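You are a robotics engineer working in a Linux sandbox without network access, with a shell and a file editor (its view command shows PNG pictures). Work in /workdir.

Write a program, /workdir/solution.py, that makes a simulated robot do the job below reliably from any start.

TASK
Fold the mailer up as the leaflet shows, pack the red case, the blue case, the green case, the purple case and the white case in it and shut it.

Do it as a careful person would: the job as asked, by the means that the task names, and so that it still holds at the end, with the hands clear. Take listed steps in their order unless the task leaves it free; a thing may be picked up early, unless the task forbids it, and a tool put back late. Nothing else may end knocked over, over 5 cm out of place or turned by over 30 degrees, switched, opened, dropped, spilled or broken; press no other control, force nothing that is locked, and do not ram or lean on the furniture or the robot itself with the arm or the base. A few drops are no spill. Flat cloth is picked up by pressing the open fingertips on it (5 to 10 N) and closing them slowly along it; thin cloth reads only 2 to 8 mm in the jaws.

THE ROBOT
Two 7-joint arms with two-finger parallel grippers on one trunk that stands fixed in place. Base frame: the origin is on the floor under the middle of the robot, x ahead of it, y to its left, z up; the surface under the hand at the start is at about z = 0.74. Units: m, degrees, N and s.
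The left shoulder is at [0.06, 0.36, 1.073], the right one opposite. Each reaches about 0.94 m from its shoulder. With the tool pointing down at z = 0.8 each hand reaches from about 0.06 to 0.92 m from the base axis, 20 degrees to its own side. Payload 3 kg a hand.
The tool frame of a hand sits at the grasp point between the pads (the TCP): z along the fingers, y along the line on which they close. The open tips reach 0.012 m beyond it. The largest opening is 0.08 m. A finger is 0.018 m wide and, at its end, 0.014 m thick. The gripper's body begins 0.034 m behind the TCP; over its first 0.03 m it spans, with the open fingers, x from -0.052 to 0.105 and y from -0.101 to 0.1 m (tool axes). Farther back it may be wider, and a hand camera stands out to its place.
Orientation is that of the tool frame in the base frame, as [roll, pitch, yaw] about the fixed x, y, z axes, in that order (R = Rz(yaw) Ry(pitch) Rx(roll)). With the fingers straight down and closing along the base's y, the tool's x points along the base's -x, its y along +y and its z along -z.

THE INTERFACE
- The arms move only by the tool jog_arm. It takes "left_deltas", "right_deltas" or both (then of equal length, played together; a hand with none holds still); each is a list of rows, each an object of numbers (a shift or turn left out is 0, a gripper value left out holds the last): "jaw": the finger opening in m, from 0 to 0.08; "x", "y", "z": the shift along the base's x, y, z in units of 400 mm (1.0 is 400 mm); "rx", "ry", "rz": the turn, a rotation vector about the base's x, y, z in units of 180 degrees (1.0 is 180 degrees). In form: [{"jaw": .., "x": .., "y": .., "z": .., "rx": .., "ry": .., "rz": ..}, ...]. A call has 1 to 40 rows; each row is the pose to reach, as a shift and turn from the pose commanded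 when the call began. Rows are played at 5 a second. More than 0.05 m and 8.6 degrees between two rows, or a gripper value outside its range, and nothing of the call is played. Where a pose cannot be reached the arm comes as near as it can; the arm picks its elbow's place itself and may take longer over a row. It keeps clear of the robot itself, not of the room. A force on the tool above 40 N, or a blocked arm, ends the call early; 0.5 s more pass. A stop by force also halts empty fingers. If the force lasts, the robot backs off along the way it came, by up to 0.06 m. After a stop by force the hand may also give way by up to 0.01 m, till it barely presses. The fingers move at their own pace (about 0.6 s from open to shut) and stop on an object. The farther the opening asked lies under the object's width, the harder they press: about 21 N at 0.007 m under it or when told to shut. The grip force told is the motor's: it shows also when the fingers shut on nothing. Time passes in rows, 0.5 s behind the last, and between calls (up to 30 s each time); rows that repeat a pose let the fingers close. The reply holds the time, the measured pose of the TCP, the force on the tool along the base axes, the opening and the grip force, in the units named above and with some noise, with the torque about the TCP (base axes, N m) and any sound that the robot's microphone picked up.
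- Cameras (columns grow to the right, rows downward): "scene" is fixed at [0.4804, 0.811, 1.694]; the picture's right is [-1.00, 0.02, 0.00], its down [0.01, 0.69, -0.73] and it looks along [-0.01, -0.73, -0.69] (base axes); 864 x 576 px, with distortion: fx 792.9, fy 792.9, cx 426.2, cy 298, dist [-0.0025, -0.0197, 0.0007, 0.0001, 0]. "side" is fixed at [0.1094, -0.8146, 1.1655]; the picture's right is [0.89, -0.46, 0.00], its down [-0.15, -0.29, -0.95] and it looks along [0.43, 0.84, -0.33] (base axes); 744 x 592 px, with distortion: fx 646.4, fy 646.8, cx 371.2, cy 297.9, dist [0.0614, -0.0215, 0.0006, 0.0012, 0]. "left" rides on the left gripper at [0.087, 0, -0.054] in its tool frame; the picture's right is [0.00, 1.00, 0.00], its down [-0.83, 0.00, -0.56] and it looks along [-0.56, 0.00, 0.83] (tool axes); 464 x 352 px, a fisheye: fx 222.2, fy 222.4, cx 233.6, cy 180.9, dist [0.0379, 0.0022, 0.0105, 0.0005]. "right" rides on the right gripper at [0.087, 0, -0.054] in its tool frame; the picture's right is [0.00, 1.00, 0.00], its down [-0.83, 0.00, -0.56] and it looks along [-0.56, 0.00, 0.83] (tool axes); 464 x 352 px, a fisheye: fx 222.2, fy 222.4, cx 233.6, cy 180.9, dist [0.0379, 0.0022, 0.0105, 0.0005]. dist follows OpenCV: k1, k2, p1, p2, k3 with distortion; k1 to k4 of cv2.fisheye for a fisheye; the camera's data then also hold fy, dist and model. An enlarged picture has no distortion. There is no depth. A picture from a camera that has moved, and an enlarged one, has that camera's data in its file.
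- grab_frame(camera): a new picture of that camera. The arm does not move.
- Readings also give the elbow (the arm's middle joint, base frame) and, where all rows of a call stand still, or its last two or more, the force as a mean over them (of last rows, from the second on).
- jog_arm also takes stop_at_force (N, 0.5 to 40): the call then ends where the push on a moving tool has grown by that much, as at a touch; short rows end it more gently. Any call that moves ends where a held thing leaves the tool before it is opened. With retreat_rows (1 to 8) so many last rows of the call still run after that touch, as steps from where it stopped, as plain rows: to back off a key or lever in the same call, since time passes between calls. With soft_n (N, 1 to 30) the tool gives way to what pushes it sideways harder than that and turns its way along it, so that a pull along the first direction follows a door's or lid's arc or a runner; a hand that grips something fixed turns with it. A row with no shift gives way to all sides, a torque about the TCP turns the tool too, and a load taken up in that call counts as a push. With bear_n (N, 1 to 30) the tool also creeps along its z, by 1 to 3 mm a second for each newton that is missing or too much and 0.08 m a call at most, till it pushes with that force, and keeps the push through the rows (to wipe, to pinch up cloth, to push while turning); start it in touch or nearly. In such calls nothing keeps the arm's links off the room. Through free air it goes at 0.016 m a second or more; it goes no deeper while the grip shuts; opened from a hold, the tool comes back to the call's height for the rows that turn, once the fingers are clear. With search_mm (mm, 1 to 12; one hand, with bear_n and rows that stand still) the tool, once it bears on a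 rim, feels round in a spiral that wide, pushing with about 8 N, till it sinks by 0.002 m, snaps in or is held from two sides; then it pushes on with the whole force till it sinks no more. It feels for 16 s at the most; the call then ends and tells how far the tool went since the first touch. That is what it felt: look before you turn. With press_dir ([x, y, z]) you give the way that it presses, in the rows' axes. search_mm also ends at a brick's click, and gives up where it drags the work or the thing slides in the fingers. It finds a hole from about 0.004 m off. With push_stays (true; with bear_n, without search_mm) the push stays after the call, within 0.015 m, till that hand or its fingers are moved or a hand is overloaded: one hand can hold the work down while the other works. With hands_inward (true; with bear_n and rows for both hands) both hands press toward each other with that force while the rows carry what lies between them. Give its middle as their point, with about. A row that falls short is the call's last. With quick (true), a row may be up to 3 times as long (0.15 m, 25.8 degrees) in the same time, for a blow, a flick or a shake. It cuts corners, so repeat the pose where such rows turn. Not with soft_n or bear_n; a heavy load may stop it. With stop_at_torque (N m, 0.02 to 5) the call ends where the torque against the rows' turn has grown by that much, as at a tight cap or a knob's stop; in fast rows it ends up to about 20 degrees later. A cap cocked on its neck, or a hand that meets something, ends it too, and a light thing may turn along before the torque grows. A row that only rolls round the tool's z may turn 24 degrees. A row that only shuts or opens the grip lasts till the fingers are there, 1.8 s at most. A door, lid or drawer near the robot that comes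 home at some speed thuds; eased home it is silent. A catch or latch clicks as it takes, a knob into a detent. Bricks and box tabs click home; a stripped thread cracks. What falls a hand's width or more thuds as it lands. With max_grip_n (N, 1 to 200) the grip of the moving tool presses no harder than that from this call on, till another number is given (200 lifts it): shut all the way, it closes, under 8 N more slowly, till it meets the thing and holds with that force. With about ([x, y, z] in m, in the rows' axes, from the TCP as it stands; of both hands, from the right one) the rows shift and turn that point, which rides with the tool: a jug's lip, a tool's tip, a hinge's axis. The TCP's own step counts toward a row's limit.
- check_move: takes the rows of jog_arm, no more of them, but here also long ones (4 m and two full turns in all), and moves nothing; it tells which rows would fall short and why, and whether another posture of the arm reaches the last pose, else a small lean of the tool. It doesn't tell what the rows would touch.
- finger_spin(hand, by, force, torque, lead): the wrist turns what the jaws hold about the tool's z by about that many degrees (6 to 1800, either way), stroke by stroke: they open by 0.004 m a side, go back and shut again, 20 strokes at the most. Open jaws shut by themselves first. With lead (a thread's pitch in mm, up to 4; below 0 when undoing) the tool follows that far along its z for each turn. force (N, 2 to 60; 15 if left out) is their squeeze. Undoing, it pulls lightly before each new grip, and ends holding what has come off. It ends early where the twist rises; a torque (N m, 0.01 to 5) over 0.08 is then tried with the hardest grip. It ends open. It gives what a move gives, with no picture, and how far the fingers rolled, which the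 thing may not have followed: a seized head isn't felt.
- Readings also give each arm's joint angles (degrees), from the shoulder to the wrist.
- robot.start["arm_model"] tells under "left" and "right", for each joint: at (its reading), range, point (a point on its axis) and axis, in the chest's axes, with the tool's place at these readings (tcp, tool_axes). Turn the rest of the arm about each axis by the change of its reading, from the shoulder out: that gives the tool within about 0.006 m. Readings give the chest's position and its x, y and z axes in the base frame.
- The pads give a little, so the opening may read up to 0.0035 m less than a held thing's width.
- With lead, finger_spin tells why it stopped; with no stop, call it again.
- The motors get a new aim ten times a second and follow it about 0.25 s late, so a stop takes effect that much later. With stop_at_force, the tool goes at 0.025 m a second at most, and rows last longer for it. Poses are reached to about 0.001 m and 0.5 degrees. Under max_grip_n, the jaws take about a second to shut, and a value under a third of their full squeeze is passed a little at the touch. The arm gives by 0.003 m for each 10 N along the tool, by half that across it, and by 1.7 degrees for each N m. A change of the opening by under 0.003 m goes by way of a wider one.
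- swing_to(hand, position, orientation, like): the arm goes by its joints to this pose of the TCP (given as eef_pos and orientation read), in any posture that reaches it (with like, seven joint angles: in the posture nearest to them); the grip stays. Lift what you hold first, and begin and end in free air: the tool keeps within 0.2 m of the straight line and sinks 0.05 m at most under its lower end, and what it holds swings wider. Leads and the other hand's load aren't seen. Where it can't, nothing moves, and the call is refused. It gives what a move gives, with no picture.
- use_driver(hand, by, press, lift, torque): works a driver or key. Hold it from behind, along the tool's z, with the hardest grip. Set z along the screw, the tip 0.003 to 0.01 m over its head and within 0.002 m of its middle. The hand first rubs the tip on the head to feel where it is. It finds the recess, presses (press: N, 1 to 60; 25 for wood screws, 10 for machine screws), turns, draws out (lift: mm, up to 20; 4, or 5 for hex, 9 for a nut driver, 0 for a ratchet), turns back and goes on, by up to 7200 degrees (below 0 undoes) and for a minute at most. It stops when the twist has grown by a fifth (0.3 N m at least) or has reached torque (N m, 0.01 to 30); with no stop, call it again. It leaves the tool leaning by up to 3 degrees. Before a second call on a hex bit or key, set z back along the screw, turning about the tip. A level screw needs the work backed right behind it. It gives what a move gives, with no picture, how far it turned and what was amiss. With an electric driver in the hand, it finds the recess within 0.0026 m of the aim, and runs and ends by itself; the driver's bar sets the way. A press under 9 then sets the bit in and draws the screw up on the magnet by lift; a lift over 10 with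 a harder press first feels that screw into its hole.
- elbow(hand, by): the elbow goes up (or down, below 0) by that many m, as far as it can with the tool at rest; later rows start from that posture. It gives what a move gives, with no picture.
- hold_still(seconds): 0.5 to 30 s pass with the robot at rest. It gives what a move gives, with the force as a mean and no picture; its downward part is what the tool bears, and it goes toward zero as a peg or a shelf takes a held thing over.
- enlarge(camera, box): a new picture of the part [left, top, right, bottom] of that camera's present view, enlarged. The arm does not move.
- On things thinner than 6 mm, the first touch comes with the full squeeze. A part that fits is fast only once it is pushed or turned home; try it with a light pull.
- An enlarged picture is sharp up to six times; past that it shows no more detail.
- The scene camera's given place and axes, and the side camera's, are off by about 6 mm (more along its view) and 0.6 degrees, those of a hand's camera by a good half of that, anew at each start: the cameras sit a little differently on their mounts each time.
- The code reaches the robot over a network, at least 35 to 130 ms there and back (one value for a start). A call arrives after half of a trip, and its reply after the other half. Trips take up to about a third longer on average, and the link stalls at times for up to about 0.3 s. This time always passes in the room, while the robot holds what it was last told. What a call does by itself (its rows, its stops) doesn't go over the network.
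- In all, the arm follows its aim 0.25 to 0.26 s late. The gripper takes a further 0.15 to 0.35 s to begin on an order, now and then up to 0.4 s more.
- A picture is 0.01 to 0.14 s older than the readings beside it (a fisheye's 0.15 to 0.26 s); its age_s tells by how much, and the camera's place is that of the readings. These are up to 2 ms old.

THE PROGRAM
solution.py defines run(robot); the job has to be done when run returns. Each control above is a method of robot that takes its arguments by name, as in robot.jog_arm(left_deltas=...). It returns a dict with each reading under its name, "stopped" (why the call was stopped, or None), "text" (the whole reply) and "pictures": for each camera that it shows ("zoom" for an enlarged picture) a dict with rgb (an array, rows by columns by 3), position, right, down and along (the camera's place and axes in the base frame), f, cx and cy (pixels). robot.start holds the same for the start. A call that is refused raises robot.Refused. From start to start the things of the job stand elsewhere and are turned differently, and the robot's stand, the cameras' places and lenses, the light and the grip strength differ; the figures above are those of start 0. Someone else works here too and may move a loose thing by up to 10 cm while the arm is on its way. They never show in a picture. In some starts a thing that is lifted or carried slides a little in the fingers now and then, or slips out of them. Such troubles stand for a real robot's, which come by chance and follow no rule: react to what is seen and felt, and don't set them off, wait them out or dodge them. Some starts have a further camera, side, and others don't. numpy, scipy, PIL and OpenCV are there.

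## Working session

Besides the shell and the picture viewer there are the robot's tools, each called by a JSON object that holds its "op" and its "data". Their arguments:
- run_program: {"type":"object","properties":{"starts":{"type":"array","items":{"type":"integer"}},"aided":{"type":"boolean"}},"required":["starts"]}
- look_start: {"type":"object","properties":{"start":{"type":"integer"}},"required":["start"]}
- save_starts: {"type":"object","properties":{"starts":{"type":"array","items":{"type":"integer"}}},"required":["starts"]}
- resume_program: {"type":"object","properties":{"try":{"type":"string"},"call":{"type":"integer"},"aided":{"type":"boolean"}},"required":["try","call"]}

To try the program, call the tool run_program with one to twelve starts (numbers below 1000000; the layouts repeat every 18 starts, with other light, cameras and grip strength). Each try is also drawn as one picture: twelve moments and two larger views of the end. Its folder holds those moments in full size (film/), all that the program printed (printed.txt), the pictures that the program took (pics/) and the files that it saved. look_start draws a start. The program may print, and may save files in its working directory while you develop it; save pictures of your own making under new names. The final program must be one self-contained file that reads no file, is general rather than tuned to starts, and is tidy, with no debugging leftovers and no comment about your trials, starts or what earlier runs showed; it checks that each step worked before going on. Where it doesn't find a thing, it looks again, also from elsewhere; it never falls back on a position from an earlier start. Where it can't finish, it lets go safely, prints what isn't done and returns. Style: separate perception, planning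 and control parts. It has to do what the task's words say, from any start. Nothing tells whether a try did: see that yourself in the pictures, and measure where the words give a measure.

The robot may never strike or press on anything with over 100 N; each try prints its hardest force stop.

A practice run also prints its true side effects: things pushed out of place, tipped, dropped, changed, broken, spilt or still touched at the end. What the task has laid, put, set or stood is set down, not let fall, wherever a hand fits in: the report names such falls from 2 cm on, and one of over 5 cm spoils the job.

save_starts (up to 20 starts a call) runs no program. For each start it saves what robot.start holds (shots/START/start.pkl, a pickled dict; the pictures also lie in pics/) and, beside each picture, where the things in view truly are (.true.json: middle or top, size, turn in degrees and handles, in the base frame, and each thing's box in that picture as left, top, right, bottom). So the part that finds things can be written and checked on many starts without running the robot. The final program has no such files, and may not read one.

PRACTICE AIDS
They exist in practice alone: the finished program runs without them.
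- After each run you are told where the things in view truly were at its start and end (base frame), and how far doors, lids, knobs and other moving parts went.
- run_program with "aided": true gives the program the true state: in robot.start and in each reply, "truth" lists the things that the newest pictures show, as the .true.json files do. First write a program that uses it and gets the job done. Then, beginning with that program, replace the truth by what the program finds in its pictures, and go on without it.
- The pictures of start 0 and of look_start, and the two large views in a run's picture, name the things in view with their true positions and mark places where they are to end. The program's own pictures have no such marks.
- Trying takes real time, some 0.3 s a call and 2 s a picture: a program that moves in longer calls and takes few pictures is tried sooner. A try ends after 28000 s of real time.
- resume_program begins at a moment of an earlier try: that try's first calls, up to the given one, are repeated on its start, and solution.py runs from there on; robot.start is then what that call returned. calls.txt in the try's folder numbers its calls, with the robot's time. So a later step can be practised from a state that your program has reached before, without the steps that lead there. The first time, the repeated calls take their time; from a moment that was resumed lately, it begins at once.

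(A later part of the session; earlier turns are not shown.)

```bash
cd /workdir && sed -n 1,300p src/d_ctrl.py
```

```text
# ======================================================================================================================
# Control
# ======================================================================================================================

class Hitch(Exception):
    """A move did not go as planned."""


@dataclass
class Pin:
    """A hand that holds the mailer down."""
    hand: str
    force: float
    frame: Frame            # of the mailer
    offset: np.ndarray      # from the hand to that frame
    renewals: int = 1


class Arms:
    """The robot's arms and hand cameras, in the table frame."""

    def __init__(self, robot):
        self.robot, self.readings = robot, robot.start
        self.aims = {hand: self.measured(hand) for hand in SHOULDER}
        self.mounts = {hand: np.zeros(6) for hand in SHOULDER}
        self.jaws = {hand: self.opening(hand) for hand in SHOULDER}     # as last ordered
        self.greys = {}
        self.clicks = 0
        self.pin = None

    def measured(self, hand):
        axes = Rotation.from_euler('xyz', self.readings[f'{hand}_orientation'], degrees=True).as_matrix()
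        return Pose(np.array(self.readings[f'{hand}_eef_pos']) * 1000 - TABLE_Z * UP, axes)

    def force(self, hand):
        return np.array(self.readings.get(f'{hand}_mean force', self.readings[f'{hand}_wrist_force']))

    def opening(self, hand):
        return self.readings[f'{hand}_opening'] * 1000

    def wait(self, seconds):
        self.readings = self.robot.hold_still(seconds=seconds)

    def view(self, hand):
        picture = self.robot.grab_frame(camera=hand)['pictures'][hand]
        view = View(hand, picture, self.opening(hand), self.mounts[hand], self.greys.get(hand))
        self.greys[hand] = view.grey
        return view

    def swing_elbow(self, hand, swivel, rise=0.0):
        """In free air, swings an elbow outward to this angle of the upper arm's joint, with the wrist the usual way round."""
        turn, pitch, before, elbow, forearm, wrist, flange = self.readings[f'{hand}_joint angles']
        twist = 0.6 * (ELBOW_UP - swivel)
        like = [turn + before - swivel, max(pitch, 0.4 * swivel), swivel, elbow, twist, abs(wrist), flange + 0.7 * (forearm - twist)]
        position = list(self.readings[f'{hand}_eef_pos'] + UP * rise / 1000)
        with suppress(self.robot.Refused):
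            self.readings = self.robot.swing_to(hand=hand, position=position, orientation=self.readings[f'{hand}_orientation'], like=like)
        self.aims[hand] = self.measured(hand)

    def twisted(self, hand):
        joints = self.readings[f'{hand}_joint angles']
        return abs(joints[2] - ELBOW_UP) > 35 or abs(joints[4]) > 90

    def raise_elbows(self):
        for hand in SHOULDER:
            if self.twisted(hand) and self.aims[hand].at[2] > TRAVEL_HEIGHT - 30:
                self.swing_elbow(hand, ELBOW_UP)

    def hold_down(self, pin):
        self.pin = pin
        self.move({pin.hand: [self.aims[pin.hand]] * 9}, bear_n=pin.force, push_stays=True, press_dir=[0, 0, -1])

    def _follow_pin(self, moved):
        """The mailer goes with the hand that holds it down, which yields a little."""
        if self.pin and self.pin.hand in moved:
            self.pin = None
        elif self.pin:
            self.pin.frame.origin[:2] = self.measured(self.pin.hand).at[:2] + self.pin.offset

    def _renew_pin(self, stopped):
        """Holds the mailer down again if a jolt made that hand let go."""
        pin = self.pin
        if not (pin and pin.renewals and f'({pin.hand} hand)' in stopped):
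            return False
        self.aims[pin.hand] = self.measured(pin.hand)
        self.hold_down(replace(pin, renewals=pin.renewals - 1))
        return True

    def _deltas(self, hand, poses):
        """Rows for jog_arm. Small changes of the opening are left out, since the jaws would open wide for them."""
        aim, jaw, rows = self.aims[hand], self.jaws[hand], []
        for pose in poses:
            turn = Rotation.from_matrix(pose.axes @ aim.axes.T).as_rotvec() / np.pi
            rows.append(dict(zip(('x', 'y', 'z', 'rx', 'ry', 'rz'), map(float, (*(pose.at - aim.at) / 400, *turn)))))
            if pose.jaw is not None and abs(pose.jaw - jaw) > 3.2:
                jaw = float(np.clip(pose.jaw, 0, 80))
                rows[-1]['jaw'] = jaw / 1000
        return rows

    def _note_jaw(self, hand, played, stopped):
        """Keeps track of the ordered opening; a stop halts empty fingers where they are."""
        self.jaws[hand] = [self.jaws[hand], *(row['jaw'] * 1000 for row in played if 'jaw' in row)][-1]
        if stopped and self.readings[f'{hand}_grasp_force'] < 12:
            self.jaws[hand] = self.opening(hand)

    def _note_aim(self, hand, poses, reply, touched_in, options):
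        """Keeps track of the commanded pose, from which the next rows count."""
        measured = self.measured(hand)
        if touched_in:
            before, after = [self.aims[hand], *poses][touched_in - 1:touched_in + 1]
            way = (after.at - before.at) / (np.linalg.norm(after.at - before.at) + 1e-9)
            self.aims[hand] = Pose(after.at + way * (way @ (measured.at - after.at)), after.axes)
        elif reply['stopped'] or 'out of reach' in reply['text']:
            self.aims[hand] = measured
        elif 'bear_n' in options:
            self.aims[hand] = poses[-1].at_height(measured.at[2] - 0.3 * self.force(hand)[2]).opened(None)
        else:
            self.aims[hand] = poses[-1].opened(None)

    def settle(self, hand, gain):
        """In free air, moves the noted aim part of the way to the measured pose, or all the way if that is far off."""
        aim, measured = self.aims[hand], self.measured(hand)
        self.aims[hand], = interpolate(hand, aim, measured, [1 if np.linalg.norm(aim.at - measured.at) > 5 else gain])

    def move(self, paths, step=40.0, turn=8.0, carrying=False, exact=True, **options):
        """Takes the hands along their paths. Tells whether a touch that was asked for ended the move.

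        A move that need not be exact cuts across what lies a little out of reach, and ends quietly where the arm cannot follow."""
        rows = rows_along(self.aims, paths, step, turn)
        while all(rows.values()):
            deltas = {f'{hand}_deltas': self._deltas(hand, poses[:40]) for hand, poses in rows.items()}
            try:
                self.readings = reply = self.robot.jog_arm(**deltas, **options)
            except self.robot.Refused as refusal:
                raise Hitch(f'a move was refused: {refusal}') from refusal
            text = reply['text']
            self.clicks += ''.join(re.findall(r'heard:.*', text)).count('click')
            stop = re.search(r'(?:stopped in|as the arm can:) row (\d+)', text)
            played = int(stop[1]) if stop else 40
            touched = 'as much as was asked' in text
            for hand, poses in rows.items():
                self._note_jaw(hand, deltas[f'{hand}_deltas'][:played], reply['stopped'])
                self._note_aim(hand, poses[:40], reply, touched and min(played, len(poses)), options)
            self._follow_pin(() if 'bear_n' in options else paths)
            if touched:
                return True
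            if reply['stopped'] and (carrying or 'held thing left' not in text) and not self._renew_pin(reply['stopped']):
                raise Hitch(reply['stopped'])
            for distance, angle in re.findall(r'short by ([\d.]+) m and ([\d.]+)', text):
                if float(angle) > 3 or float(distance) > (0.005 if exact or 'stretched' not in text else 0.05):
                    if exact:
                        raise Hitch('a pose was out of reach')
                    return False
            rows = rows_along(self.aims, {hand: poses[played:] for hand, poses in rows.items()}, step, turn)
        return False

    def way_for(self, hand, poses):
        """Where the other hand has to go, if it is idle, to let this one pass through the poses."""
        other = other_hand(hand)
        idle, side = self.aims[other], np.sign(SHOULDER[other][1])
        points = np.concatenate([np.linspace(a.at, b.at, 6) for a, b in zip([self.aims[hand], *poses], poses)])
        gap = 245 + 60 * max(abs(pose.axes[1, 1]) for pose in (*poses, idle))
        ahead = points[:, 0] - idle.at[0]
        needed = (side * points[:, 1] + np.sqrt(np.clip(gap ** 2 - 0.3 * ahead ** 2, 0, None))).max()
        if idle.at[2] < 75 or side * idle.at[1] > needed - 10:
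            return {}
        return {other: Pose(vec(min(idle.at[0], 720), side * needed, 200), tool(90 * side))}

    def arrived(self, hand, goal):
        return np.linalg.norm(self.measured(hand).at - goal.at) < 12 and angle_between(self.measured(hand), goal) < 5

    def travel(self, goals):
        """Takes the empty hands to poses in free air. An arm that falls short in an awkward posture is straightened out."""
        if len(goals) == 1:
            (hand, goal), = goals.items()
            goals = {**self.way_for(hand, [goal]), **goals}
        self._cross(goals)
        if stuck := [hand for hand, goal in goals.items()
                     if not self.arrived(hand, goal) and self.twisted(hand) and self.aims[hand].at[2] > 70]:
            for hand in stuck:
                self.swing_elbow(hand, ELBOW_UP, max(0, TRAVEL_HEIGHT - self.aims[hand].at[2]))
            self._cross(goals)
        if any(goal.jaw is not None and abs(self.opening(hand) - goal.jaw) > 5 for hand, goal in goals.items()):
            self.wait(1)
        for hand, goal in goals.items():
            if not self.arrived(hand, goal):
                raise Hitch('a pose was out of reach')
            self.settle(hand, 0.25)

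    def _cross(self, goals):
        """Up, across and down; one hand after the other where they might meet."""
        starts = {hand: self.aims[hand] for hand in goals}
        rises = {hand: max(0, TRAVEL_HEIGHT - start.at[2]) for hand, start in starts.items()}
        turns = [list(goals)]
        if len(goals) == 2:
            left, right = (np.linspace(starts[hand].at[:2], goals[hand].at[:2], 10) for hand in ('left', 'right'))
            gaps = np.linalg.norm(left - right, axis=1)
            if gaps[0] < 250:
                rises = dict.fromkeys(goals, max(rises.values()))
            if gaps.min() < min(240, gaps[0] - 20, gaps[-1] - 20):
                left_first = np.linalg.norm(left[-1] - right[0]) > np.linalg.norm(right[-1] - left[0])
                turns = [[hand] for hand in sorted(goals, reverse=not left_first)]
        for hands in turns:
            self.move({hand: [starts[hand].shifted(z=rises[hand]), goals[hand].at_height(max(goals[hand].at[2], TRAVEL_HEIGHT)),
                              goals[hand], goals[hand]] for hand in hands}, exact=False, max_grip_n=200)


class Hand:
    """One hand, working in a frame."""

    def __init__(self, arms, name, frame=Frame()):
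        self.arms, self.name, self.frame = arms, name, frame

    @property
    def aim(self):
        return self.frame.from_table(self.arms.aims[self.name])

    @property
    def measured(self):
        return self.frame.from_table(self.arms.measured(self.name))

    @property
    def force(self):
        return self.frame.turn.T @ self.arms.force(self.name)

    @property
    def opening(self):
        return self.arms.opening(self.name)

    def path(self, poses):
        return {self.name: [self.frame.to_table(pose) for pose in poses]}

    def go(self, *poses, **options):
        return self.arms.move(self.path(poses), **options)

    def travel(self, pose):
        self.arms.travel({self.name: self.frame.to_table(pose)})

    def grip(self, jaw, **options):
        self.go(*[self.aim.opened(jaw)] * 3, **options)

    def offset(self, pose):
        """The aim that gets the hand to a pose against a springy load, going by how far the arm gave way so far."""
        return pose.shifted(*np.clip(self.aim.at - self.measured.at, -5, 5))

    def steer(self, *poses):
        self.go(*map(self.offset, poses))

    def descend(self, pose):
        """Comes down to a pose, feeling for anything in the way."""
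        if self.go(pose, step=5, stop_at_force=5):
            raise Hitch('something was in the way of the fingers')
        if np.linalg.norm(self.force) < 2:
            self.arms.settle(self.name, 0.4)

    def lower(self, pose):
        self.travel(pose.at_height(max(pose.at[2] + 20, 58)))
        self.descend(pose)

    def feel_for(self, pose):
        """From just above, finds a surface that should stop the hand at this pose."""
        if not self.go(pose.shifted(z=-5), step=0.8, stop_at_force=2):
            raise Hitch('the fingers found nothing to stand on')

    def touch(self, pose):
        self.lower(pose.shifted(z=4.5))
        self.feel_for(pose)

    def hold_down(self, force):
        """Presses on the mailer till the hand is moved again."""
        self.arms.hold_down(Pin(self.name, force, self.frame, self.frame.origin[:2] - self.arms.measured(self.name).at[:2]))

    def pin(self, pose, force):
        self.travel(pose.at_height(TRAVEL_HEIGHT))
        self.arms.swing_elbow(self.name, ELBOW_OUT)
        self.touch(pose)
        self.hold_down(force)

    def pin_card(self, y, force, jaw=56):
        """The hand leans outward, away from the working one."""
        self.pin(fingertip((-72, y, CARD), tool(180, 8), (FINGER_WIDTH / 2, 0), jaw), force)


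def pry_up(hand, hinge, y, length):
    """Presses on the free edge of a flat panel and lifts it by friction. Returns how far off its place the edge was."""
    hand.touch(blade((hinge + length + 5, y, 0.2)))
    pressing, advance = hand.aim.shifted(z=0.3), 8
    for _ in range(6):
        pressing = pressing.shifted(x=-advance)
        hand.go(*[pressing] * 3, step=1.2)
        if hand.force[0] > 11:
            break
        advance = min((13 - hand.force[0]) / 2.5, 4)
    else:
        raise Hitch('the finger did not meet the edge of the card')
    preload = hand.measured.at[0] - pressing.at[0]
    offset = hand.measured.at[0] - FINGER_WIDTH / 2 - hinge - length
    arc = [(length - preload * (1 - angle / 125)) * heading(angle) for angle in (*range(1, 10), *np.arange(10, 51, 2.5))]
```

```bash
cd /workdir && sed -n 300,600p src/d_ctrl.py
```

```text
    arc = [(length - preload * (1 - angle / 125)) * heading(angle) for angle in (*range(1, 10), *np.arange(10, 51, 2.5))]
    hand.go(*[pressing.shifted(x=out + preload - length, z=up) for out, up in arc])
    hand.go(blade((hinge + length + 5 + offset, y, arc[-1][1] - 4)), step=8)
    return offset


def fold_panel(hand, hinge, y, length, angle, top, dwell):
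    """Folds a panel that now stands at `angle` inward to `top` and holds it there, since the card springs back."""
    def holding(fold, gap):
        out, up = folding_tip(fold, length)
        return blade((hinge + out + gap, y, up))

    if angle < 14:
        hinge += pry_up(hand, hinge, y, length)
        hand.go(holding(15, 4.5).shifted(z=5), holding(15, 4.5).shifted(z=0.5), step=5)
    else:
        hand.lower(holding(15, 8).shifted(z=2))
    hand.go(*[holding(fold, -1.5) for fold in (*range(20, 101, 5), 100, 100)])
    if hand.force[0] < 1.2:
        hand.go(holding(60, 10))
        raise Hitch('the finger slipped over the edge of the card')
    hand.go(*[holding(fold, -1.5) for fold in steps(100, top, 5)])
    hand.arms.wait(dwell)
    hand.go(*[holding(fold, 2) for fold in steps(top, 70, 10)], holding(70, 8).shifted(z=25))


def fold_ear(hand, end):
    beside = ear_push(0, end).shifted(x=17)
    hand.lower(beside.shifted(y=-55 * end))
    hand.go(beside, step=12)
    hand.go(*[ear_push(angle, end) for angle in np.linspace(0, 158, 22)])
    hand.arms.wait(4)
    hand.go(*[ear_push(angle, end) for angle in steps(158, 70, 16)], ear_push(70, end).shifted(z=50))


def right_side(hand):
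    """Pushes a side, which gives way when its ears are folded, upright again."""
    hand.lower(blade((116, 0, 26)))
    hand.go(blade((94, 0, 26)), step=2, stop_at_force=3)
    hand.go(blade((108, 0, 26)), blade((108, 0, 50)))


def slide_mailer(arms, mailer, slide):
    hand = Hand(arms, slide.hand, Frame(mailer.pose))
    hand.lower(slide.grip.opened(26))
    hand.grip(0, max_grip_n=15)
    try:
        if hand.opening < 0.8:
            raise Hitch('the fingers missed the side wall')
        arms.move({slide.hand: [Frame(pose).to_table(slide.grip) for pose in slide.poses]}, carrying=True)
    finally:
        hand.grip(26)


def raise_front(hand, wall, top, inner):
    """Stands the overhanging front up from these folds and brings it over the ears, with a finger on either side of the wall."""
    if top + inner > 70:
        hand.lower(front_wall_push(wall).shifted(y=-12))
        hand.go(*[front_wall_push(fold) for fold in steps(wall, 86, 2)])
        hand.go(*[front_wall_push(86, jaw) for jaw in (72, 64, 56, 48, 41, 34, 34, 34)])
        hand.go(*[astride_front(34, roll) for roll in (35, 30, 25, 20, 15)])
        return
    start = front_push(wall, top, inner)
    hand.lower(start.shifted(y=-12))
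    if wall < 10:
        if not hand.go(start.shifted(y=6), step=0.8, stop_at_force=2):
            raise Hitch('the finger did not meet the front edge')
        shift, wall = hand.measured.at[1] - start.at[1] - 0.5, 36
        hand.go(*[front_push(fold, top + min(fold, 7), inner + min(fold, 5), np.interp(fold, (0, 6, 36), (4, 7, 0))).shifted(y=shift)
                  for fold in (*np.arange(0, 6, 0.8), *range(6, wall + 1, 2))])
    hand.go(*[front_push(fold, top + 8, inner + 5) for fold in steps(wall, 88, 3)])
    hand.arms.wait(5)
    for folds in np.array_split(steps(top + 8, 86, 3), 4):
        hand.go(*[front_push(90, fold, inner + 6) for fold in folds])
    hand.go(*[astride_front(37, 17)] * 3, step=3)


def press_inner_wall(hand):
    """Slides down astride the front wall, which turns the inner wall down; eases off where that catches."""
    for _ in range(5):
        for z in 32, 28, 24, 20, 14, 8, 5:
            hand.go(*[astride_front(z, np.interp(z, (28, 33), (0, 8)))] * 3, step=2, max_grip_n=200)
            if hand.force[2] > 14:
                break
        else:
            return
        hand.go(*[astride_front(37, 17)] * 3, step=3)
    raise Hitch('the inner wall would not go down')


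def squeeze_front(hand):
    """Brings the inner wall up against the front wall; its tabs scrape over the floor."""
    for jaw in 26, 22, 18, 14:
        hand.go(*[near_pad((LEAD_X, -57.5, 5), 0, jaw)] * 3)
    for pull, lift in (0, 0), (2, 0), (0, 1), (4, 1), (0, 0), (6, 2):
        hand.go(*[Pose(vec(LEAD_X, -52.5 - pull, 17.5 + lift), tool(0), 0)] * 6, step=2)
        if hand.opening < 11:
            break
    if not 7 < hand.opening < 14:
        raise Hitch('the inner wall did not come up against the front wall')


def latch_front(hand, latched):
    """Eases the grip and slides down the squeezed walls till their tabs click into the floor."""
    wall = Pose(vec(LEAD_X, -52.5, 17.5), tool(0))
    for grip, z in (14, 15), (14, 13), (11, 12), (11, 11), (8, 10), (8, 9), (6, 9), (14, 7):
        hand.go(*[wall.at_height(z)] * 3, step=1, max_grip_n=grip)
        if latched() or hand.force[2] > 26:
            break
    hand.go(wall, step=3)
    hand.grip(24, max_grip_n=200)
    hand.go(*[Pose(vec(LEAD_X, -28, 22), tool(0), 80)] * 3, step=8)


def hold_front_wall(hand, tilt):
    """Takes the mailer by its front wall and tips it forward, which lifts the lid's end off the table."""
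    wall = Pose(vec(-55, -53, 27), tool(180))
    hand.lower(wall.opened(30))
    hand.grip(0, max_grip_n=200)
    if not 6 < hand.opening < 13:
        hand.grip(30)
        raise Hitch('the fingers missed the front wall')
    tip_mailer(hand, tilt)


def tip_mailer(hand, tilt):
    foot = vec(-55, -58, 0)
    hand.go(Pose(foot + rot('x', tilt) @ (0, 5, 27), rot('x', tilt) @ tool(180)), turn=1.5)


def crease_flap(hand):
    """Pinches the flap up against a finger that stands on the lid."""
    preload, top = vec(-11.4, 0), 111
    hand.lower(flap_pinch((FLAP_LENGTH + 7, -8), 0, -14))
    hand.go(flap_pinch((FLAP_LENGTH + 7, -8), 0, -10))
    hand.go(*[flap_pinch((FLAP_LENGTH, -8), 12, -10)] * 5, max_grip_n=15)
    hand.go(*[flap_pinch(preload + (FLAP_LENGTH - k, 9.5 * k - 8), None, 10 * k - 10) for k in steps(0, 1, 0.2)])
    hand.go(*[flap_pinch(preload + (FLAP_LENGTH - 1, 1.5), None, 8, 1.2)] * 2, step=2)
    path, jaw = [], 100
    for angle in range(21, top + 1, 3):
        pose = flap_pinch(preload + flap_tip(angle), np.interp(angle, (20, 45, 80), (6, 4, 1.5)), 8, 1.2)
        if pose.jaw < jaw - 3.2 or angle == top:
            jaw = pose.jaw
        path.append(pose.opened(jaw))
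    hand.go(*path)
    hand.arms.wait(2)
    clear = preload + (0.9 * FLAP_LENGTH, 0.6 * FLAP_LENGTH)
    hand.go(*[flap_pinch(preload + flap_tip(90), 0, 8, 1.2)] * 2, *[flap_pinch(clear, 0, 8, 1.2)] * 2)
    hand.go(flap_pinch(clear, None, -2), flap_pinch(clear, None, -60), step=15)


def raise_back_wall(lead, helper):
    """Lifts the lid by its nose till the back wall's fold is set; the helper holds the tipped mailer."""
    lead.lower(far_pad((LEAD_X, 212, 3), -10, 80))
    lead.go(far_pad((LEAD_X, 199, 3), -10, 80), *map(nose_lift, (4, 6, 8, 11, 14)), step=15)
    tip_mailer(helper, 0)
    lead.go(*map(nose_lift, (*steps(14, 66, 4), *steps(66, 20, 6))), far_pad((LEAD_X, 205, 130), 0, 80))


def stop_front(hand, setback):
    """Pushes the mailer back by the front wall. It is pressed against these fingers from now on, which keeps it square."""
    hand.lower(front_stop(-12))
    hand.go(*[front_stop(2 + setback)] * 3, step=3)
    hand.frame.origin += hand.frame.turn @ (0, hand.measured.at[1] - front_stop(0).at[1], 0)


def swing_lid_over(hand, wall, lid):
    """Stands the back wall up from these folds and brings the lid down till its flap hangs over the front wall."""
    hand.lower(lid_swing(wall - 5, lid).shifted(y=12))
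    bent = min(lid + 12, 85 - TUCK_GAPE)
    hand.go(lid_swing(wall - 5, lid), lid_swing(wall, lid), lid_swing(wall + 3, lid + 5),
            *[lid_swing(angle, bent) for angle in steps(wall + 4, 90, 3)])
    hand.go(*map(lid_press, steps(90 - bent, TUCK_GAPE, 3)), lid_press(TUCK_GAPE))


def tuck_flap(back, front):
    """One hand bends the flap under while the other lowers the lid. Tells whether the flap went in behind the front wall.

    The fingers slide up the flap all the time, which wedges the lid under the other hand so that the mailer cannot back away."""
    back.steer(*[lid_press(TUCK_GAPE)] * 3)
    front.go(front.aim.shifted(y=-20), *[flap_push(TUCK_GAPE, 45, 24).shifted(y=-15)] * 2, step=15)
    front.arms.settle(front.name, 0.5)
    front.go(*[flap_push(TUCK_GAPE, flap, np.interp(flap, (65, 110), (24, 19))) for flap in (*steps(45, 110, 4), 110)])
    for gape, flap, distance in (21, 114, 18), (18, 112, 16), (15, 110, 14), (12, 104, 12), (9, 96, 8):
        goals = {back: lid_press(gape), front: flap_push(gape, flap, distance)}
        back.arms.move({name: path for hand, goal in goals.items() for name, path in hand.path([hand.offset(goal)] * 4).items()})
        if back.force[2] > 18:
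            return False
    return True


def press_home(hand):
    """Presses down a lid whose flap is in, and gives its fold time to set."""
    for gape in 6, 2, -2:
        hand.steer(*[lid_press(gape)] * 4)
        if hand.force[2] > 22:
            break
    hand.arms.wait(5)


def shut_lid(back, front, wall, lid, setback):
    """The hand leaves along the lid's arc, so that a lid that springs open does not shove the mailer."""
    stop_front(front, setback)
    swing_lid_over(back, wall, lid)
    try:
        tucked = tuck_flap(back, front)
    finally:
        front.go(front.aim.shifted(y=-10, z=2), from_front((-85, 45), 45), step=15)
    if tucked:
        press_home(back)
    back.go(*map(lid_press, steps(10, 80, 7)), lid_swing(50, 35).shifted(y=15), exact=False)
    if not tucked:
        raise Hitch('the flap would not go in')


def press_lid(hand):
    """Presses home a lid that has come up a little."""
    home = Pose(vec(20, -32, 38 + TIP), tool(0), 0)
    hand.lower(home.shifted(z=45))
    hand.go(home, step=2, stop_at_force=8)


def lower_case(hand, pose):
    """Lowers a held case, which should stand at this pose of the hand, till it bears on something."""
    if not hand.go(pose.shifted(z=5), step=5, stop_at_force=3):
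        hand.go(pose.shifted(z=-6), step=1, stop_at_force=2)


def release_case(hand):
    hand.grip(44)
    hand.go(hand.aim.shifted(z=20), *[hand.aim.at_height(85)] * 2, step=20)


def move_case(hand, start, way, goal):
    """Takes a case from one pose of the hand to another, low over the table. If that fails, it is put back."""
    def holding():
        return abs(hand.opening - CASE_WIDTH + 1) < 3.5

    if hand.go(start.shifted(z=22), start, step=5, stop_at_force=5):
        raise Hitch('something was in the way of the fingers')
    hand.grip(0, max_grip_n=200)
    if not holding():
        hand.grip(52)
        raise Hitch('the fingers did not close on the case')
    try:
        hand.go(start.shifted(z=LIFT), step=15, carrying=True, exact=False)
        hand.go(*way, *[goal.shifted(z=LIFT)] * 2, step=25, carrying=True, exact=False)
        if not holding():
            raise Hitch('the case slipped out of the fingers')
        if not hand.arms.arrived(hand.name, goal.shifted(z=LIFT)):
            raise Hitch('a pose was out of reach')
        lower_case(hand, goal)
        if hand.aim.at[2] > goal.at[2] + 12:
            raise Hitch('something was in the way of the case')
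    except Hitch:
        if holding():
            with suppress(Hitch):
                hand.go(hand.aim.at_height(goal.at[2] + LIFT), *way[::-1], start.shifted(z=LIFT), step=25, exact=False)
            lower_case(hand, hand.aim.at_height(start.at[2]))
        raise
    finally:
        release_case(hand)
```

```bash
cd /workdir && cat src/e_job.py; cat dev/x_drop.py; cat dev/debug.py
```

```text
# ======================================================================================================================
# The job
# ======================================================================================================================

class Unfinished(Exception):
    """The job cannot be taken further."""


class Missing(Unfinished):
    """A case does not show anywhere."""


class Job:
    def __init__(self, robot):
        self.arms = Arms(robot)
        self.mailer = self.table = self.station = None
        self.cases = {}
        self.packed = {}        # places in the mailer frame
        self.failed_grips = []

    def stages(self):
        return [('finding the mailer and the cases', self.survey),
                ('folding up the sides', self.fold_sides),
                ('bringing the mailer to the edge of the table', self.go_to_station),
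                ('folding in the ears', self.fold_ears),
                ('folding and latching the front wall', self.fold_front),
                ('folding the wings', self.fold_wings),
                ('folding the flap and the back wall', self.fold_back),
                ('packing the cases', self.pack),
                ('shutting the lid', self.shut),
                ('taking the hands clear', self.withdraw)]

    # ---- Looking ----

    def views(self, middle, spread, height, inward=False, lean=0.0):
        """Pictures from both hands, held on either side of a place."""
        with suppress(Hitch):
            self.arms.travel({hand: Pose(vec(middle[0], middle[1] + side * spread, height), tool(90 * side if inward else 180, lean), 80)
                              for hand, side in (('left', 1), ('right', -1))})
        views = [self.arms.view(hand) for hand in SHOULDER]
        self.arms.raise_elbows()
        return views

    def wide_views(self, x=580):
        return self.views((x, 0), 150, 330, lean=-12)

    def near_views(self, focus=PIVOT):
        return self.views(placed(focus, self.mailer.pose), 130, TRAVEL_HEIGHT, inward=True)

    def low_views(self):
        return self.views(placed(PIVOT, self.mailer.pose) - (60, 0), 130, 150)

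    def close_view(self, place):
        hand = min(SHOULDER, key=lambda hand: stretch(hand, place))
        with suppress(Hitch):
            self.arms.travel({hand: Pose(vec(*place, TRAVEL_HEIGHT), tool(180), 80)})
        return self.arms.view(hand)

    def survey(self):
        for x in 580, 480, 680:
            views = self.wide_views(x)
            fit = fit_mailer(views, search_mailer(views, Mailer(vec(600, 0, 0)), range(-180, 180, 6)))
            self.mailer = fit.mailer
            if fit.matched > 0.3:
                views += self.low_views() + self.near_views()
                fit = fit_mailer(views, self.mailer, calibrate=True)
                self.mailer, self.arms.mounts = fit.mailer, fit.mounts
                self.cases = find_cases(views, CASES, *WORKSPACE)
                self.table = map_table(views, self.mailer, self.cases.values())
                if fit.matched > 0.75 and self.table:
                    break
        else:
            raise Unfinished('the mailer or the edge of the table was not found')
        for name in CASES:
            if name not in self.cases:
                self.search_case(name)
        self.station = choose_station(self.table, self.mailer)

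    def look(self, *unsure):
        """Measures where the mailer and the loose cases are now, and the folds that have just been worked on."""
        views = []
        focus = vec(0, np.clip(PANELS[unsure[0]].hinge[1], -40, 100)) if {'front wall', 'flap'} & set(unsure) else PIVOT
        for vantage, turn in (partial(self.near_views, focus), 30), (self.low_views, 30), (self.wide_views, 180):
            views += vantage()
            fit = refit_mailer(views, self.mailer, unsure, turn)
            if fit.matched > 0.6:
                self.mailer = fit.mailer
                self.track_cases(views)
                return
        raise Unfinished('the mailer could not be made out')

    def track_cases(self, views):
        """Follows the cases from where they were. One counts as packed once it is seen in a slot, and till it is seen outside."""
        for name, case in self.cases.items() if self.gape() > 60 else ():
            place = placed(self.packed[name], self.mailer.pose) if name in self.packed else case.pose[:2]
            if seen := self.find_case(views, name, place, 110):
                stays = self.packed.pop(name, None) is not None and self.mailer.holds(seen.pose)
                if stays or self.fold('flap') > 20 and lies_packed(self.mailer, seen):
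                    self.packed[name] = self.mailer.local(seen.pose)

    def find_case(self, views, name, place, reach):
        """Notes where a case is, if it shows within reach of a place."""
        case = find_cases(views, [name], place, reach).get(name)
        if case and self.mailer.holds(case.pose):
            case = find_cases(views, [name], case.pose[:2], 15, CASE_HEIGHT + CARD).get(name, case)
        if case:
            self.cases[name] = case
        return case

    def search_case(self, name):
        """Looks all over the table for a case that is not where it was thought to be, then closely at what resembles it."""
        middle, views = placed(PIVOT, self.mailer.pose), []
        for vantage in [self.near_views, self.wide_views] + [partial(self.views, (x, middle[1]), 210, 200) for x in (700, 560, 430)]:
            views += vantage()
            if self.find_case(views[-2:], name, *WORKSPACE):
                return
        for place in likely_places(views, [name], *WORKSPACE)[name]:
            if self.find_case([self.close_view(place)], name, place, 60):
                return
        raise Missing(f'the {name} case was not found')

    # ---- Trying ----

    def hands(self, side=None):
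        """The hand on a side of the mailer and the other one, in a frame in which that side is +x."""
        side = side or lead_side(self.station)
        frame = Frame(self.mailer.pose, side)
        return [Hand(self.arms, hand_at(self.mailer.pose, s), frame) for s in (side, -side)]

    def make_way(self, hand, poses):
        if goals := self.arms.way_for(hand, poses):
            self.arms.move({other: [self.arms.aims[other].at_height(200), goal] for other, goal in goals.items()})

    def let_go(self):
        """Opens fingers that hold card, and lifts the working hand off while the mailer is still held down."""
        for name in SHOULDER:
            hand = Hand(self.arms, name)
            with suppress(Hitch):
                if self.arms.readings[f'{name}_grasp_force'] > 5 and hand.opening > 0.8:
                    hand.grip(hand.opening + 18)
                if self.arms.pin and self.arms.pin.hand != name:
                    hand.go(hand.aim.at_height(max(hand.aim.at[2], 110)), step=15)

    def attempt(self, action, expected, done, tries=4):
        """Repeats an action, which should leave the folds as expected, till a look shows that it is done."""
        for _ in range(tries):
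            if done():
                return
            self.make_room()
            try:
                action()
            except Hitch as hitch:
                print(f'Looking again: {hitch}')
            self.let_go()
            self.mailer = self.mailer.moved(folds=expected)
            self.look(*expected)
        if not done():
            raise Unfinished(f'it did not work in {tries} tries')

    def fold(self, name):
        return self.mailer.folds.get(name, 0)

    # ---- Folding ----

    def fold_sides(self):
        for side in 1, -1:
            name = f'side{side:+}'

            def action():
                lead, helper = self.hands(side)
                helper.pin_card(0, 28)
                fold_panel(lead, 96.5, 0, 37.5, self.fold(name), 160, 12)

            self.attempt(action, {name: 93, f'front ear{side:+}': -36, f'back ear{side:+}': -36}, lambda: self.fold(name) > 76, 6)

    def fold_ears(self):
        for side in 1, -1:
            ears = {f'front ear{side:+}': -1, f'back ear{side:+}': 1}

            def action():
                lead, helper = self.hands(side)
                helper.pin_card(0, 24, 44)
                for name, end in ears.items():
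                    if self.fold(name) < 83:
                        fold_ear(lead, end)
                right_side(lead)

            self.attempt(action, dict.fromkeys(ears, 87), lambda: min(map(self.fold, ears)) >= 83, 6)

    def at_station(self):
        off = self.mailer.pose - self.station
        return abs(off[:2] @ heading(self.table.edge[2])) < 6 and np.hypot(*off[:2]) < 25 and abs(wrap(off[2])) < 5

    def go_to_station(self):
        def action():
            slide = plan_slide(self.mailer.pose, self.station)
            self.make_way(slide.hand, [Frame(pose).to_table(slide.grip) for pose in [self.mailer.pose, *slide.poses[::-4][::-1]]])
            slide_mailer(self.arms, self.mailer, slide)
            self.mailer = self.mailer.moved(self.station)

        self.attempt(action, {}, self.at_station)

    def fold_front(self):
        clicks = self.arms.clicks

        def action():
            lead, helper = self.hands(-lead_side(self.station))      # the nearer arm would be cramped at the table's edge
            helper.pin_card(85, 23, 80)
            raise_front(lead, *map(self.fold, ('front wall', 'wall top', 'inner wall')))
            press_inner_wall(lead)
            squeeze_front(lead)
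            helper.go(helper.aim.at_height(70), Pose(vec(-170, 60, TRAVEL_HEIGHT), tool(180)))
            latch_front(lead, lambda: self.arms.clicks >= clicks + 2)

        self.attempt(action, {'front wall': 90, 'wall top': 82, 'inner wall': 97}, lambda: self.fold('front wall') > 80)

    def fold_wings(self):
        for side in 1, -1:
            name = f'wing{side:+}'

            def action():
                lead, helper = self.hands(side)
                helper.pin_card(155, 28, 40)
                fold_panel(lead, 91.8, 155, 30, self.fold(name), 158, 10)

            self.attempt(action, {name: 95}, lambda: self.fold(name) > 80, 6)

    def fold_back(self):
        def flap():
            lead, helper = self.hands()
            hold_front_wall(helper, 4.5)
            crease_flap(lead)
            tip_mailer(helper, 0)

        def back_wall():
            lead, helper = self.hands()
            hold_front_wall(helper, 4.5)
            raise_back_wall(lead, helper)

        self.attempt(flap, {'flap': 65}, lambda: self.fold('flap') > 45)
        self.attempt(back_wall, {'back wall': 24}, lambda: self.fold('back wall') > 14)

    def gape(self):
        return 180 - self.fold('back wall') - self.fold('lid')

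    def shut(self):
        def action():
            lead, helper = self.hands()
            if self.gape() < 18:
                press_lid(lead)
            else:
                shut_lid(lead, helper, self.fold('back wall'), self.fold('lid'), max(0, 80 - self.table.depth(self.mailer.pose[:2])))

        self.attempt(action, {'back wall': 90, 'lid': 90}, lambda: self.gape() < 7, 6)
        if len(self.packed) < len(CASES):
            raise Unfinished('a case came out of the mailer again')

    def withdraw(self):
        with suppress(Hitch):
            self.arms.travel({hand: Pose(vec(500, 300 * side, 300), tool(180), 80) for hand, side in (('left', 1), ('right', -1))})

    # ---- Moving cases ----

    def reserved(self):
        """Distance of each cell of the table from the room that the folding still needs."""
        if self.at_station():
            polygons = [placed(STATION_ROOM, self.mailer.pose)]
        else:
            narrow = self.mailer.moved(folds={'side+1': 90, 'side-1': 90})
            polygons = [placed(STATION_ROOM, self.station)] + plan_slide(self.mailer.pose, self.station).swept(narrow)
        if min(self.fold('side+1'), self.fold('side-1')) <= 76:
            polygons += [placed(SIDES_ROOM, self.mailer.pose)]
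        if self.fold('front wall') < 20:
            polygons += [placed(EARS_ROOM, pose) for pose in (self.mailer.pose, self.station)]
        return clearance(self.table.grid, self.table.grid.mask(polygons))

    def obstacles(self, name):
        return Obstacles(self.table, self.mailer, [case for case in self.cases.values() if case.name != name], self.failed_grips)

    def make_room(self):
        """Moves loose cases out of the way of the folding."""
        for _ in range(12):
            reserved = self.reserved()
            in_the_way = [name for name, case in self.cases.items()
                          if name not in self.packed and self.table.grid.value(reserved, case.outline()).min() < 4]
            if not in_the_way:
                return
            name = min(in_the_way, key=lambda name: choose_grasp(self.cases[name], self.obstacles(name))[1])
            try:
                self.park(name, reserved)
            except Hitch as hitch:
                print(f'Looking again: {hitch}')
                self.look()
        raise Unfinished('the cases could not be moved out of the way')

    def approach(self, name):
        """Brings a hand over a case, as its own camera then sees it. Returns the grasp."""
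        for _ in range(6):
            case = self.cases[name]
            grasp = choose_grasp(case, self.obstacles(name))[0]
            over = {grasp.hand: grasp.pose(case.pose, 80, 52)}
            self.arms.travel(over)
            if hidden := not self.find_case([self.arms.view(grasp.hand)], name, case.pose[:2], 110):
                self.search_case(name)
            seen = self.cases[name]
            turn = wrap(seen.pose[2] - grasp.azimuth, 90)
            if np.linalg.norm(seen.pose[:2] - case.pose[:2]) < 10 and abs(turn) < 10:
                if hidden:
                    self.arms.travel(over)
                return replace(grasp, azimuth=grasp.azimuth + turn)
        raise Hitch(f'the {name} case was not where it had been seen')

    def carry(self, name, grasp, way, goal):
        place = self.cases[name].pose[:2]
        self.make_way(grasp.hand, [*way, goal])
        try:
            move_case(Hand(self.arms, grasp.hand), grasp.pose(place, GRIP_HEIGHT + CARD * self.mailer.holds(place)), way, goal)
        except Hitch:
            self.failed_grips.append(vec(*place, grasp.azimuth))
            raise
        self.cases[name] = Case(name, vec(*goal.at[:2], bearing(goal.axes[:, 0])))

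    def park(self, name, reserved):
        grasp = self.approach(name)
        case = self.cases[name]
        parking = choose_parking(self.table, case, grasp.hand, self.obstacles(name), reserved)
        if parking is None:
            raise Unfinished(f'there is no room to put the {name} case aside')
        place, azimuth = parking[0], grasp.azimuth if grasp.lean else parking[1]
        self.carry(name, grasp, [], replace(grasp, azimuth=azimuth).pose(place, GRIP_HEIGHT))

    def pack(self):
        """A case that does not show is left till last, since it may lean on another one."""
        missed = []
        for _ in range(4 * len(CASES)):
            loose = [name for name in CASES if name not in self.packed]
            if not loose:
                return
            name = min(loose, key=missed.count)
            try:
                self.pack_case(name)
            except Missing:
                if name in missed:
                    raise
                missed.append(name)
            except Hitch as hitch:
                print(f'Looking again: {hitch}')
            self.look()
        raise Unfinished('the cases could not all be packed')

    def pack_case(self, name):
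        if choose_grasp(self.cases[name], self.obstacles(name))[0].lean > 2:
            self.park(name, self.reserved())
        grasp = self.approach(name)
        case, pose = self.cases[name], self.mailer.pose
        slot = choose_slot(self.packed.values(), self.mailer.local(case.pose))
        azimuth = pose[2] - 90 if abs(slot[0]) > 20 else pose[2] + 180 * (grasp.hand != hand_at(pose, 1))
        way = [grasp.pose(point, GRIP_HEIGHT + LIFT) for point in way_round_lid(self.mailer, case.pose, grasp.hand)]
        self.carry(name, grasp, way, Pose(vec(*placed(slot, pose), GRIP_HEIGHT + CARD), tool(azimuth)))


def run(robot):
    job = Job(robot)
    stages = job.stages()
    for number, (_, stage) in enumerate(stages):
        try:
            stage()
        except (Unfinished, Hitch) as trouble:
            job.let_go()
            print(f'Stopped, since {trouble}. Not done: ' + '; '.join(name for name, _ in stages[number:]) + '.')
            return
    print('The mailer is folded, packed and shut.')

def _pack(self):
    rng=np.random.default_rng(int(self.arms.readings['time']*10)%100000)
    order=list(rng.permutation(CASES)); order.remove('white'); order.insert(int(rng.integers(2)),'white')
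    for name in map(str,order):
        try:
            if choose_grasp(self.cases[name], self.obstacles(name))[0].lean > 2: self.park(name, self.reserved())
            grasp=self.approach(name); case=self.cases[name]; pose=self.mailer.pose
            side=np.sign(self.mailer.local(case.pose)[0]); hand=Hand(self.arms,grasp.hand)
            start=grasp.pose(case.pose,GRIP_HEIGHT)
            way=[grasp.pose(p,GRIP_HEIGHT+LIFT) for p in way_round_lid(self.mailer,case.pose,grasp.hand)]
            goal=Pose(vec(*placed((side*(96+rng.choice([-1,1])*rng.uniform(5,17)),rng.uniform(-25,30)),pose),GRIP_HEIGHT+LIFT+2),tool(pose[2]-90+rng.uniform(-25,25)))
            self.make_way(grasp.hand,[*way,goal])
            hand.go(start.shifted(z=22),start,step=5,stop_at_force=5); hand.grip(0,max_grip_n=200)
            hand.go(start.shifted(z=LIFT),*way,goal,goal,step=25,exact=False); hand.grip(80); hand.go(hand.aim.at_height(110))
        except (Hitch,Unfinished) as e: log('  X',e)
        self.look(); self.low_views(); log('  DROP',SPY.n,name,SPY.T[name+' case'],self.mailer.local(np.array(SPY.T[name+' case']['centre'])*1000))
Job.pack=_pack


# ---------------- development wrapper ----------------
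import pickle, sys, base64, time, traceback
np.set_printoptions(precision=1, suppress=True, linewidth=220)
LOG=open('log.txt','w')
def log(*a): print(*a,file=LOG); LOG.flush()
TN={'front wall':'front wall','wall top':'wall top','inner wall':'inner wall','back wall':'back wall','lid':'lid','flap':'lid flap'}
for _s,_w in ((1,'right'),(-1,'left')):
    TN.update({f'side{_s:+}':_w+' side',f'front ear{_s:+}':_w+' front ear',f'back ear{_s:+}':_w+' back ear',f'wing{_s:+}':_w+' lid wing'})
def short(n): return ''.join(w[0] for w in n.replace('+1','').replace('-1','').split())+('+' if '+' in n else '-' if '-' in n else '')
class Spy:
    def __init__(s,robot,n=0):
        s.r=robot; s.Refused=robot.Refused; s.n=n; s.T={}; s.now={}; s.job=None; s.last={}; s.t=0
        s.start=robot.start
        if 'left_eef_pos' not in s.start: s.start=robot.hold_still(seconds=.5); s.n+=1
        s.take(s.start)
    def take(s,r):
        s.now={t['name']:t for t in r.get('truth') or []}; s.T.update(s.now); s.t=r.get('time',s.t)
    def truth(s):
        m=s.T.get('mailer')
        if not m: return None
        return Mailer(vec(*np.array(m['centre'][:2])*1000,m['yaw']),{k:s.T['mailer '+v]['now'] for k,v in TN.items() if 'mailer '+v in s.T})
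    def __getattr__(s,name):
        def call(**kw):
            r=getattr(s.r,name)(**kw); s.n+=1; s.take(r)
            if 'time' not in r: return r
            f=sys._getframe(1); names=[]; fr=None
            while f:
                c=f.f_code.co_name; o=f.f_locals.get('self')
                if isinstance(o,Hand) and fr is None: fr=o.frame
                if c not in ('move','go','run','attempt','call','<lambda>','action') and f.f_code.co_filename==Job.look.__code__.co_filename: names.append(c)
                f=f.f_back
            fr=fr or (Frame(s.job.mailer.pose) if s.job and s.job.mailer else Frame())
            o=f"{s.n} {s.t:.0f}s {'<'.join(names[:2])}"
            for h in SHOULDER:
                if h+'_deltas' in kw or np.linalg.norm(r[h+'_wrist_force'])>2.5:
                    p=fr.turn.T@(np.array(r[h+'_eef_pos'])*1000-TABLE_Z*UP-fr.origin); F=fr.turn.T@np.array(r.get(h+'_mean force',r[h+'_wrist_force']))
                    o+=f" |{h[0]} {p[0]:.0f},{p[1]:.1f},{p[2]:.1f} F{F[0]:.0f},{F[1]:.0f},{F[2]:.0f} j{r[h+'_opening']*1000:.1f}/{r[h+'_grasp_force']:.0f}" if h+'_deltas' in kw else f" |{h[0]} y{p[1]:.1f} F{np.linalg.norm(F):.0f}"
            if 'move_case' in names:
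                h=[h for h in SHOULDER if h+'_deltas' in kw][0]; tcp=np.array(r[h+'_eef_pos'])*1000; R=Rotation.from_euler('xyz',r[h+'_orientation'],degrees=True).as_matrix()
                cs=[t for n_,t in s.T.items() if n_.endswith(' case')]
                if cs:
                    t=min(cs,key=lambda t:np.linalg.norm(np.array(t['centre'])*1000-tcp)); o+=f" {t['name'][0]}{((np.array(t['centre'])*1000-tcp)@R).round().astype(int)} t{t.get('tilt')}"
            if name=='swing_to' or 'other arm' in r['text']: o+=' J'+str([np.round(r[h+'_joint angles']).astype(int).tolist() for h in SHOULDER])
            m=s.truth()
            if m:
                ch={k:v for k,v in m.folds.items() if abs(v-s.last.get(k,0))>=2}; s.last.update(ch)
                o+=' | '+' '.join(f'{short(k)}={v:.0f}' for k,v in ch.items())
                if 'pose' not in s.last or np.abs(wrap(m.pose-s.last['pose'])).max()>1.5 or abs(s.T['mailer']['tilt']-s.last['tilt'])>1.5:
                    s.last['pose']=m.pose; s.last['tilt']=s.T['mailer']['tilt']; q=fr.turn.T@(vec(*m.pose[:2],0)-fr.origin); o+=f" M{q[0]:.1f},{q[1]:.1f},{m.pose[2]:.0f} t{s.last['tilt']}"
            extra=[l.replace('out of reach, approached as far as the arm can','OOR').replace('the force on the tool passed its limit','passed its').replace('(the readings are from after the stop); the commanded pose is now the measured one','')[:130] for l in r['text'].split('\n') if l.strip() and not l.startswith(('left_','right_','time:','chest','left joints','right joints','stops so far'))]
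            extra=[re.sub(r'stopped in row (\d+) .*held thing left.*',r'LEFT\1',l) for l in extra]; extra=['touch' if 'as much as was asked' in l else l for l in extra]
            log(o,*extra); return r
        return call
    def snap(s,name,cam='side',at=(0,0,30),size=300):
        try: c=s.r.grab_frame(camera=cam)['pictures'][cam]
        except s.Refused: cam='scene'; c=s.r.grab_frame(camera=cam)['pictures'][cam]
        m=s.truth() or s.job.mailer; d=vec(*placed(at[:2],m.pose),at[2]+TABLE_Z)/1000-c['position']; z=d@c['along']
        u=c['cx']+c['f']*(d@c['right'])/z; v=c['cy']+c['f']*(d@c['down'])/z
        H,W=c['rgb'].shape[:2]; w=c['f']*size/2000/z; hh=w*H/W; u=np.clip(u,w,W-w); v=np.clip(v,hh,H-hh)
        im=np.ascontiguousarray(s.r.enlarge(camera=cam,box=[int(u-w),int(v-hh),int(u+w),int(v+hh)])['pictures']['zoom']['rgb'][...,::-1]); s.n+=2
        cv2.putText(im,name,(5,22),0,0.7,(0,255,255),2); cv2.imwrite(f's_{s.n:03d}.png',im)
TRUE_FOLDS=False; SPY=None; VIEWS=[]
_view=Arms.view
def view(self,hand):
    v=_view(self,hand); VIEWS.append(dict(n=SPY.n,hand=hand,pic={k:x for k,x in v.picture.items()},opening=self.opening(hand),mount=v.mount,grey=v.grey,T=dict(SPY.T),guess=SPY.job.mailer and (SPY.job.mailer.pose,SPY.job.mailer.folds))); return v
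Arms.view=view
_refit=refit_mailer
def refit_mailer(views,guess,unsure,turn):
    t=time.process_time(); f=_refit(views,guess,unsure,turn); m=SPY.truth(); o=f'  FIT {len(views)}v matched {f.matched:.2f} cpu {time.process_time()-t:.1f}'
    if m: o+=f' err {wrap(f.mailer.pose-m.pose)} '+' '.join(f"{short(k)}={v:.0f}/{m.folds.get(k,-99):.0f}" for k,v in f.mailer.folds.items() if k in unsure or abs(v-m.folds.get(k,0))>6)
    else: o+=f' {f.mailer.pose} '+' '.join(f"{short(k)}={f.mailer.folds[k]:.0f}" for k in unsure)
    if m and TRUE_FOLDS: f.mailer.folds.update({k:max(0,m.folds[k]) for k in f.mailer.folds if k in m.folds}); f.matched=max(f.matched,.61)
    log(o); return f
_find=find_cases
def find_cases(views,names,centre,reach,*a,**k):
    F=_find(views,names,centre,reach,*a,**k); o=''
    for n in names:
        t=SPY.T.get(n+' case'); c=F.get(n)
        if c is None:
            if len(views)!=2: o+=f' {n}:none'
        elif t:
            e=np.linalg.norm(c.pose[:2]-np.array(t['centre'][:2])*1000); a_=wrap(c.pose[2]-t['yaw'],90)
            if e>3 or abs(a_)>4 or len(views)==1: o+=f' {n}:{c.pose[:2].round()} m{c.merit:.2f} e{e:.1f} a{a_:.0f}'
    if o: log('  CASES',o)
    return F
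_print=print
def print(*a,**k):
    _print(*a,**k)
    if 'file' not in k: _print('  PRINT',*a,file=LOG)
def state(job):
    plain=lambda o:{k:v for k,v in vars(o).items()}
    t=job.table
    return dict(mailer=job.mailer and plain(job.mailer),cases={n:plain(c) for n,c in job.cases.items()},packed=dict(job.packed),
        table=t and (np.packbits(t.free),t.edge),mounts=job.arms.mounts,greys=job.arms.greys,n=SPY.n,
        rest={k:v for k,v in vars(job).items() if k not in ('arms','mailer','cases','packed','table')})
def restore(job,S):
    job.mailer=Mailer(**S['mailer']); job.cases={n:Case(**c) for n,c in S['cases'].items()}; job.packed=S['packed']
    g=Grid((200,-600),(1100,600),3.0); job.table=Table(g,np.unpackbits(S['table'][0])[:g.shape[0]*g.shape[1]].reshape(g.shape).astype(bool),S['table'][1])
    job.arms.mounts=S['mounts']; job.arms.greys=S['greys']; vars(job).update(S['rest'])
def run(robot):
    global SPY
    import zlib
    S=STATE and pickle.loads(zlib.decompress(base64.b64decode(STATE)))
    SPY=Spy(robot,S['n'] if S else 0); SPY.job=job=Job(SPY); states={}
    if S: restore(job,S)
    try:
        for k,(name,stage) in list(enumerate(job.stages()))[FIRST:LAST+1]:
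            states[k]=state(job); log(f'#### {k} {name} (call {SPY.n}, {SPY.t:.0f} s)'); stage()
            if k==0: log('  mailer',job.mailer.pose,'edge',job.table.edge,'station',job.station,'lead',lead_side(job.station))
        states[LAST+1]=state(job); log('#### END',SPY.n,f'{SPY.t:.0f} s')
    except (Unfinished,Hitch) as e:
        log('#### FAILED',e); print('FAILED',e); job.let_go()
    except Exception:
        log('#### CRASH',traceback.format_exc()); raise
    finally:
        pickle.dump(states,open('states.pkl','wb')); pickle.dump(VIEWS,open('views.pkl','wb'))
        m=SPY.truth()
        if m: log('  TRUE clicks',job.arms.clicks,' '.join(f'{short(k)}={v:.0f}' for k,v in m.folds.items()),'|',' '.join(f"{n[0]}{Frame(m.pose).from_table(Pose(np.array(SPY.T[n+' case']['centre'])*1000-740*UP,np.eye(3))).at.round()}" for n in CASES if n+' case' in SPY.T))
```

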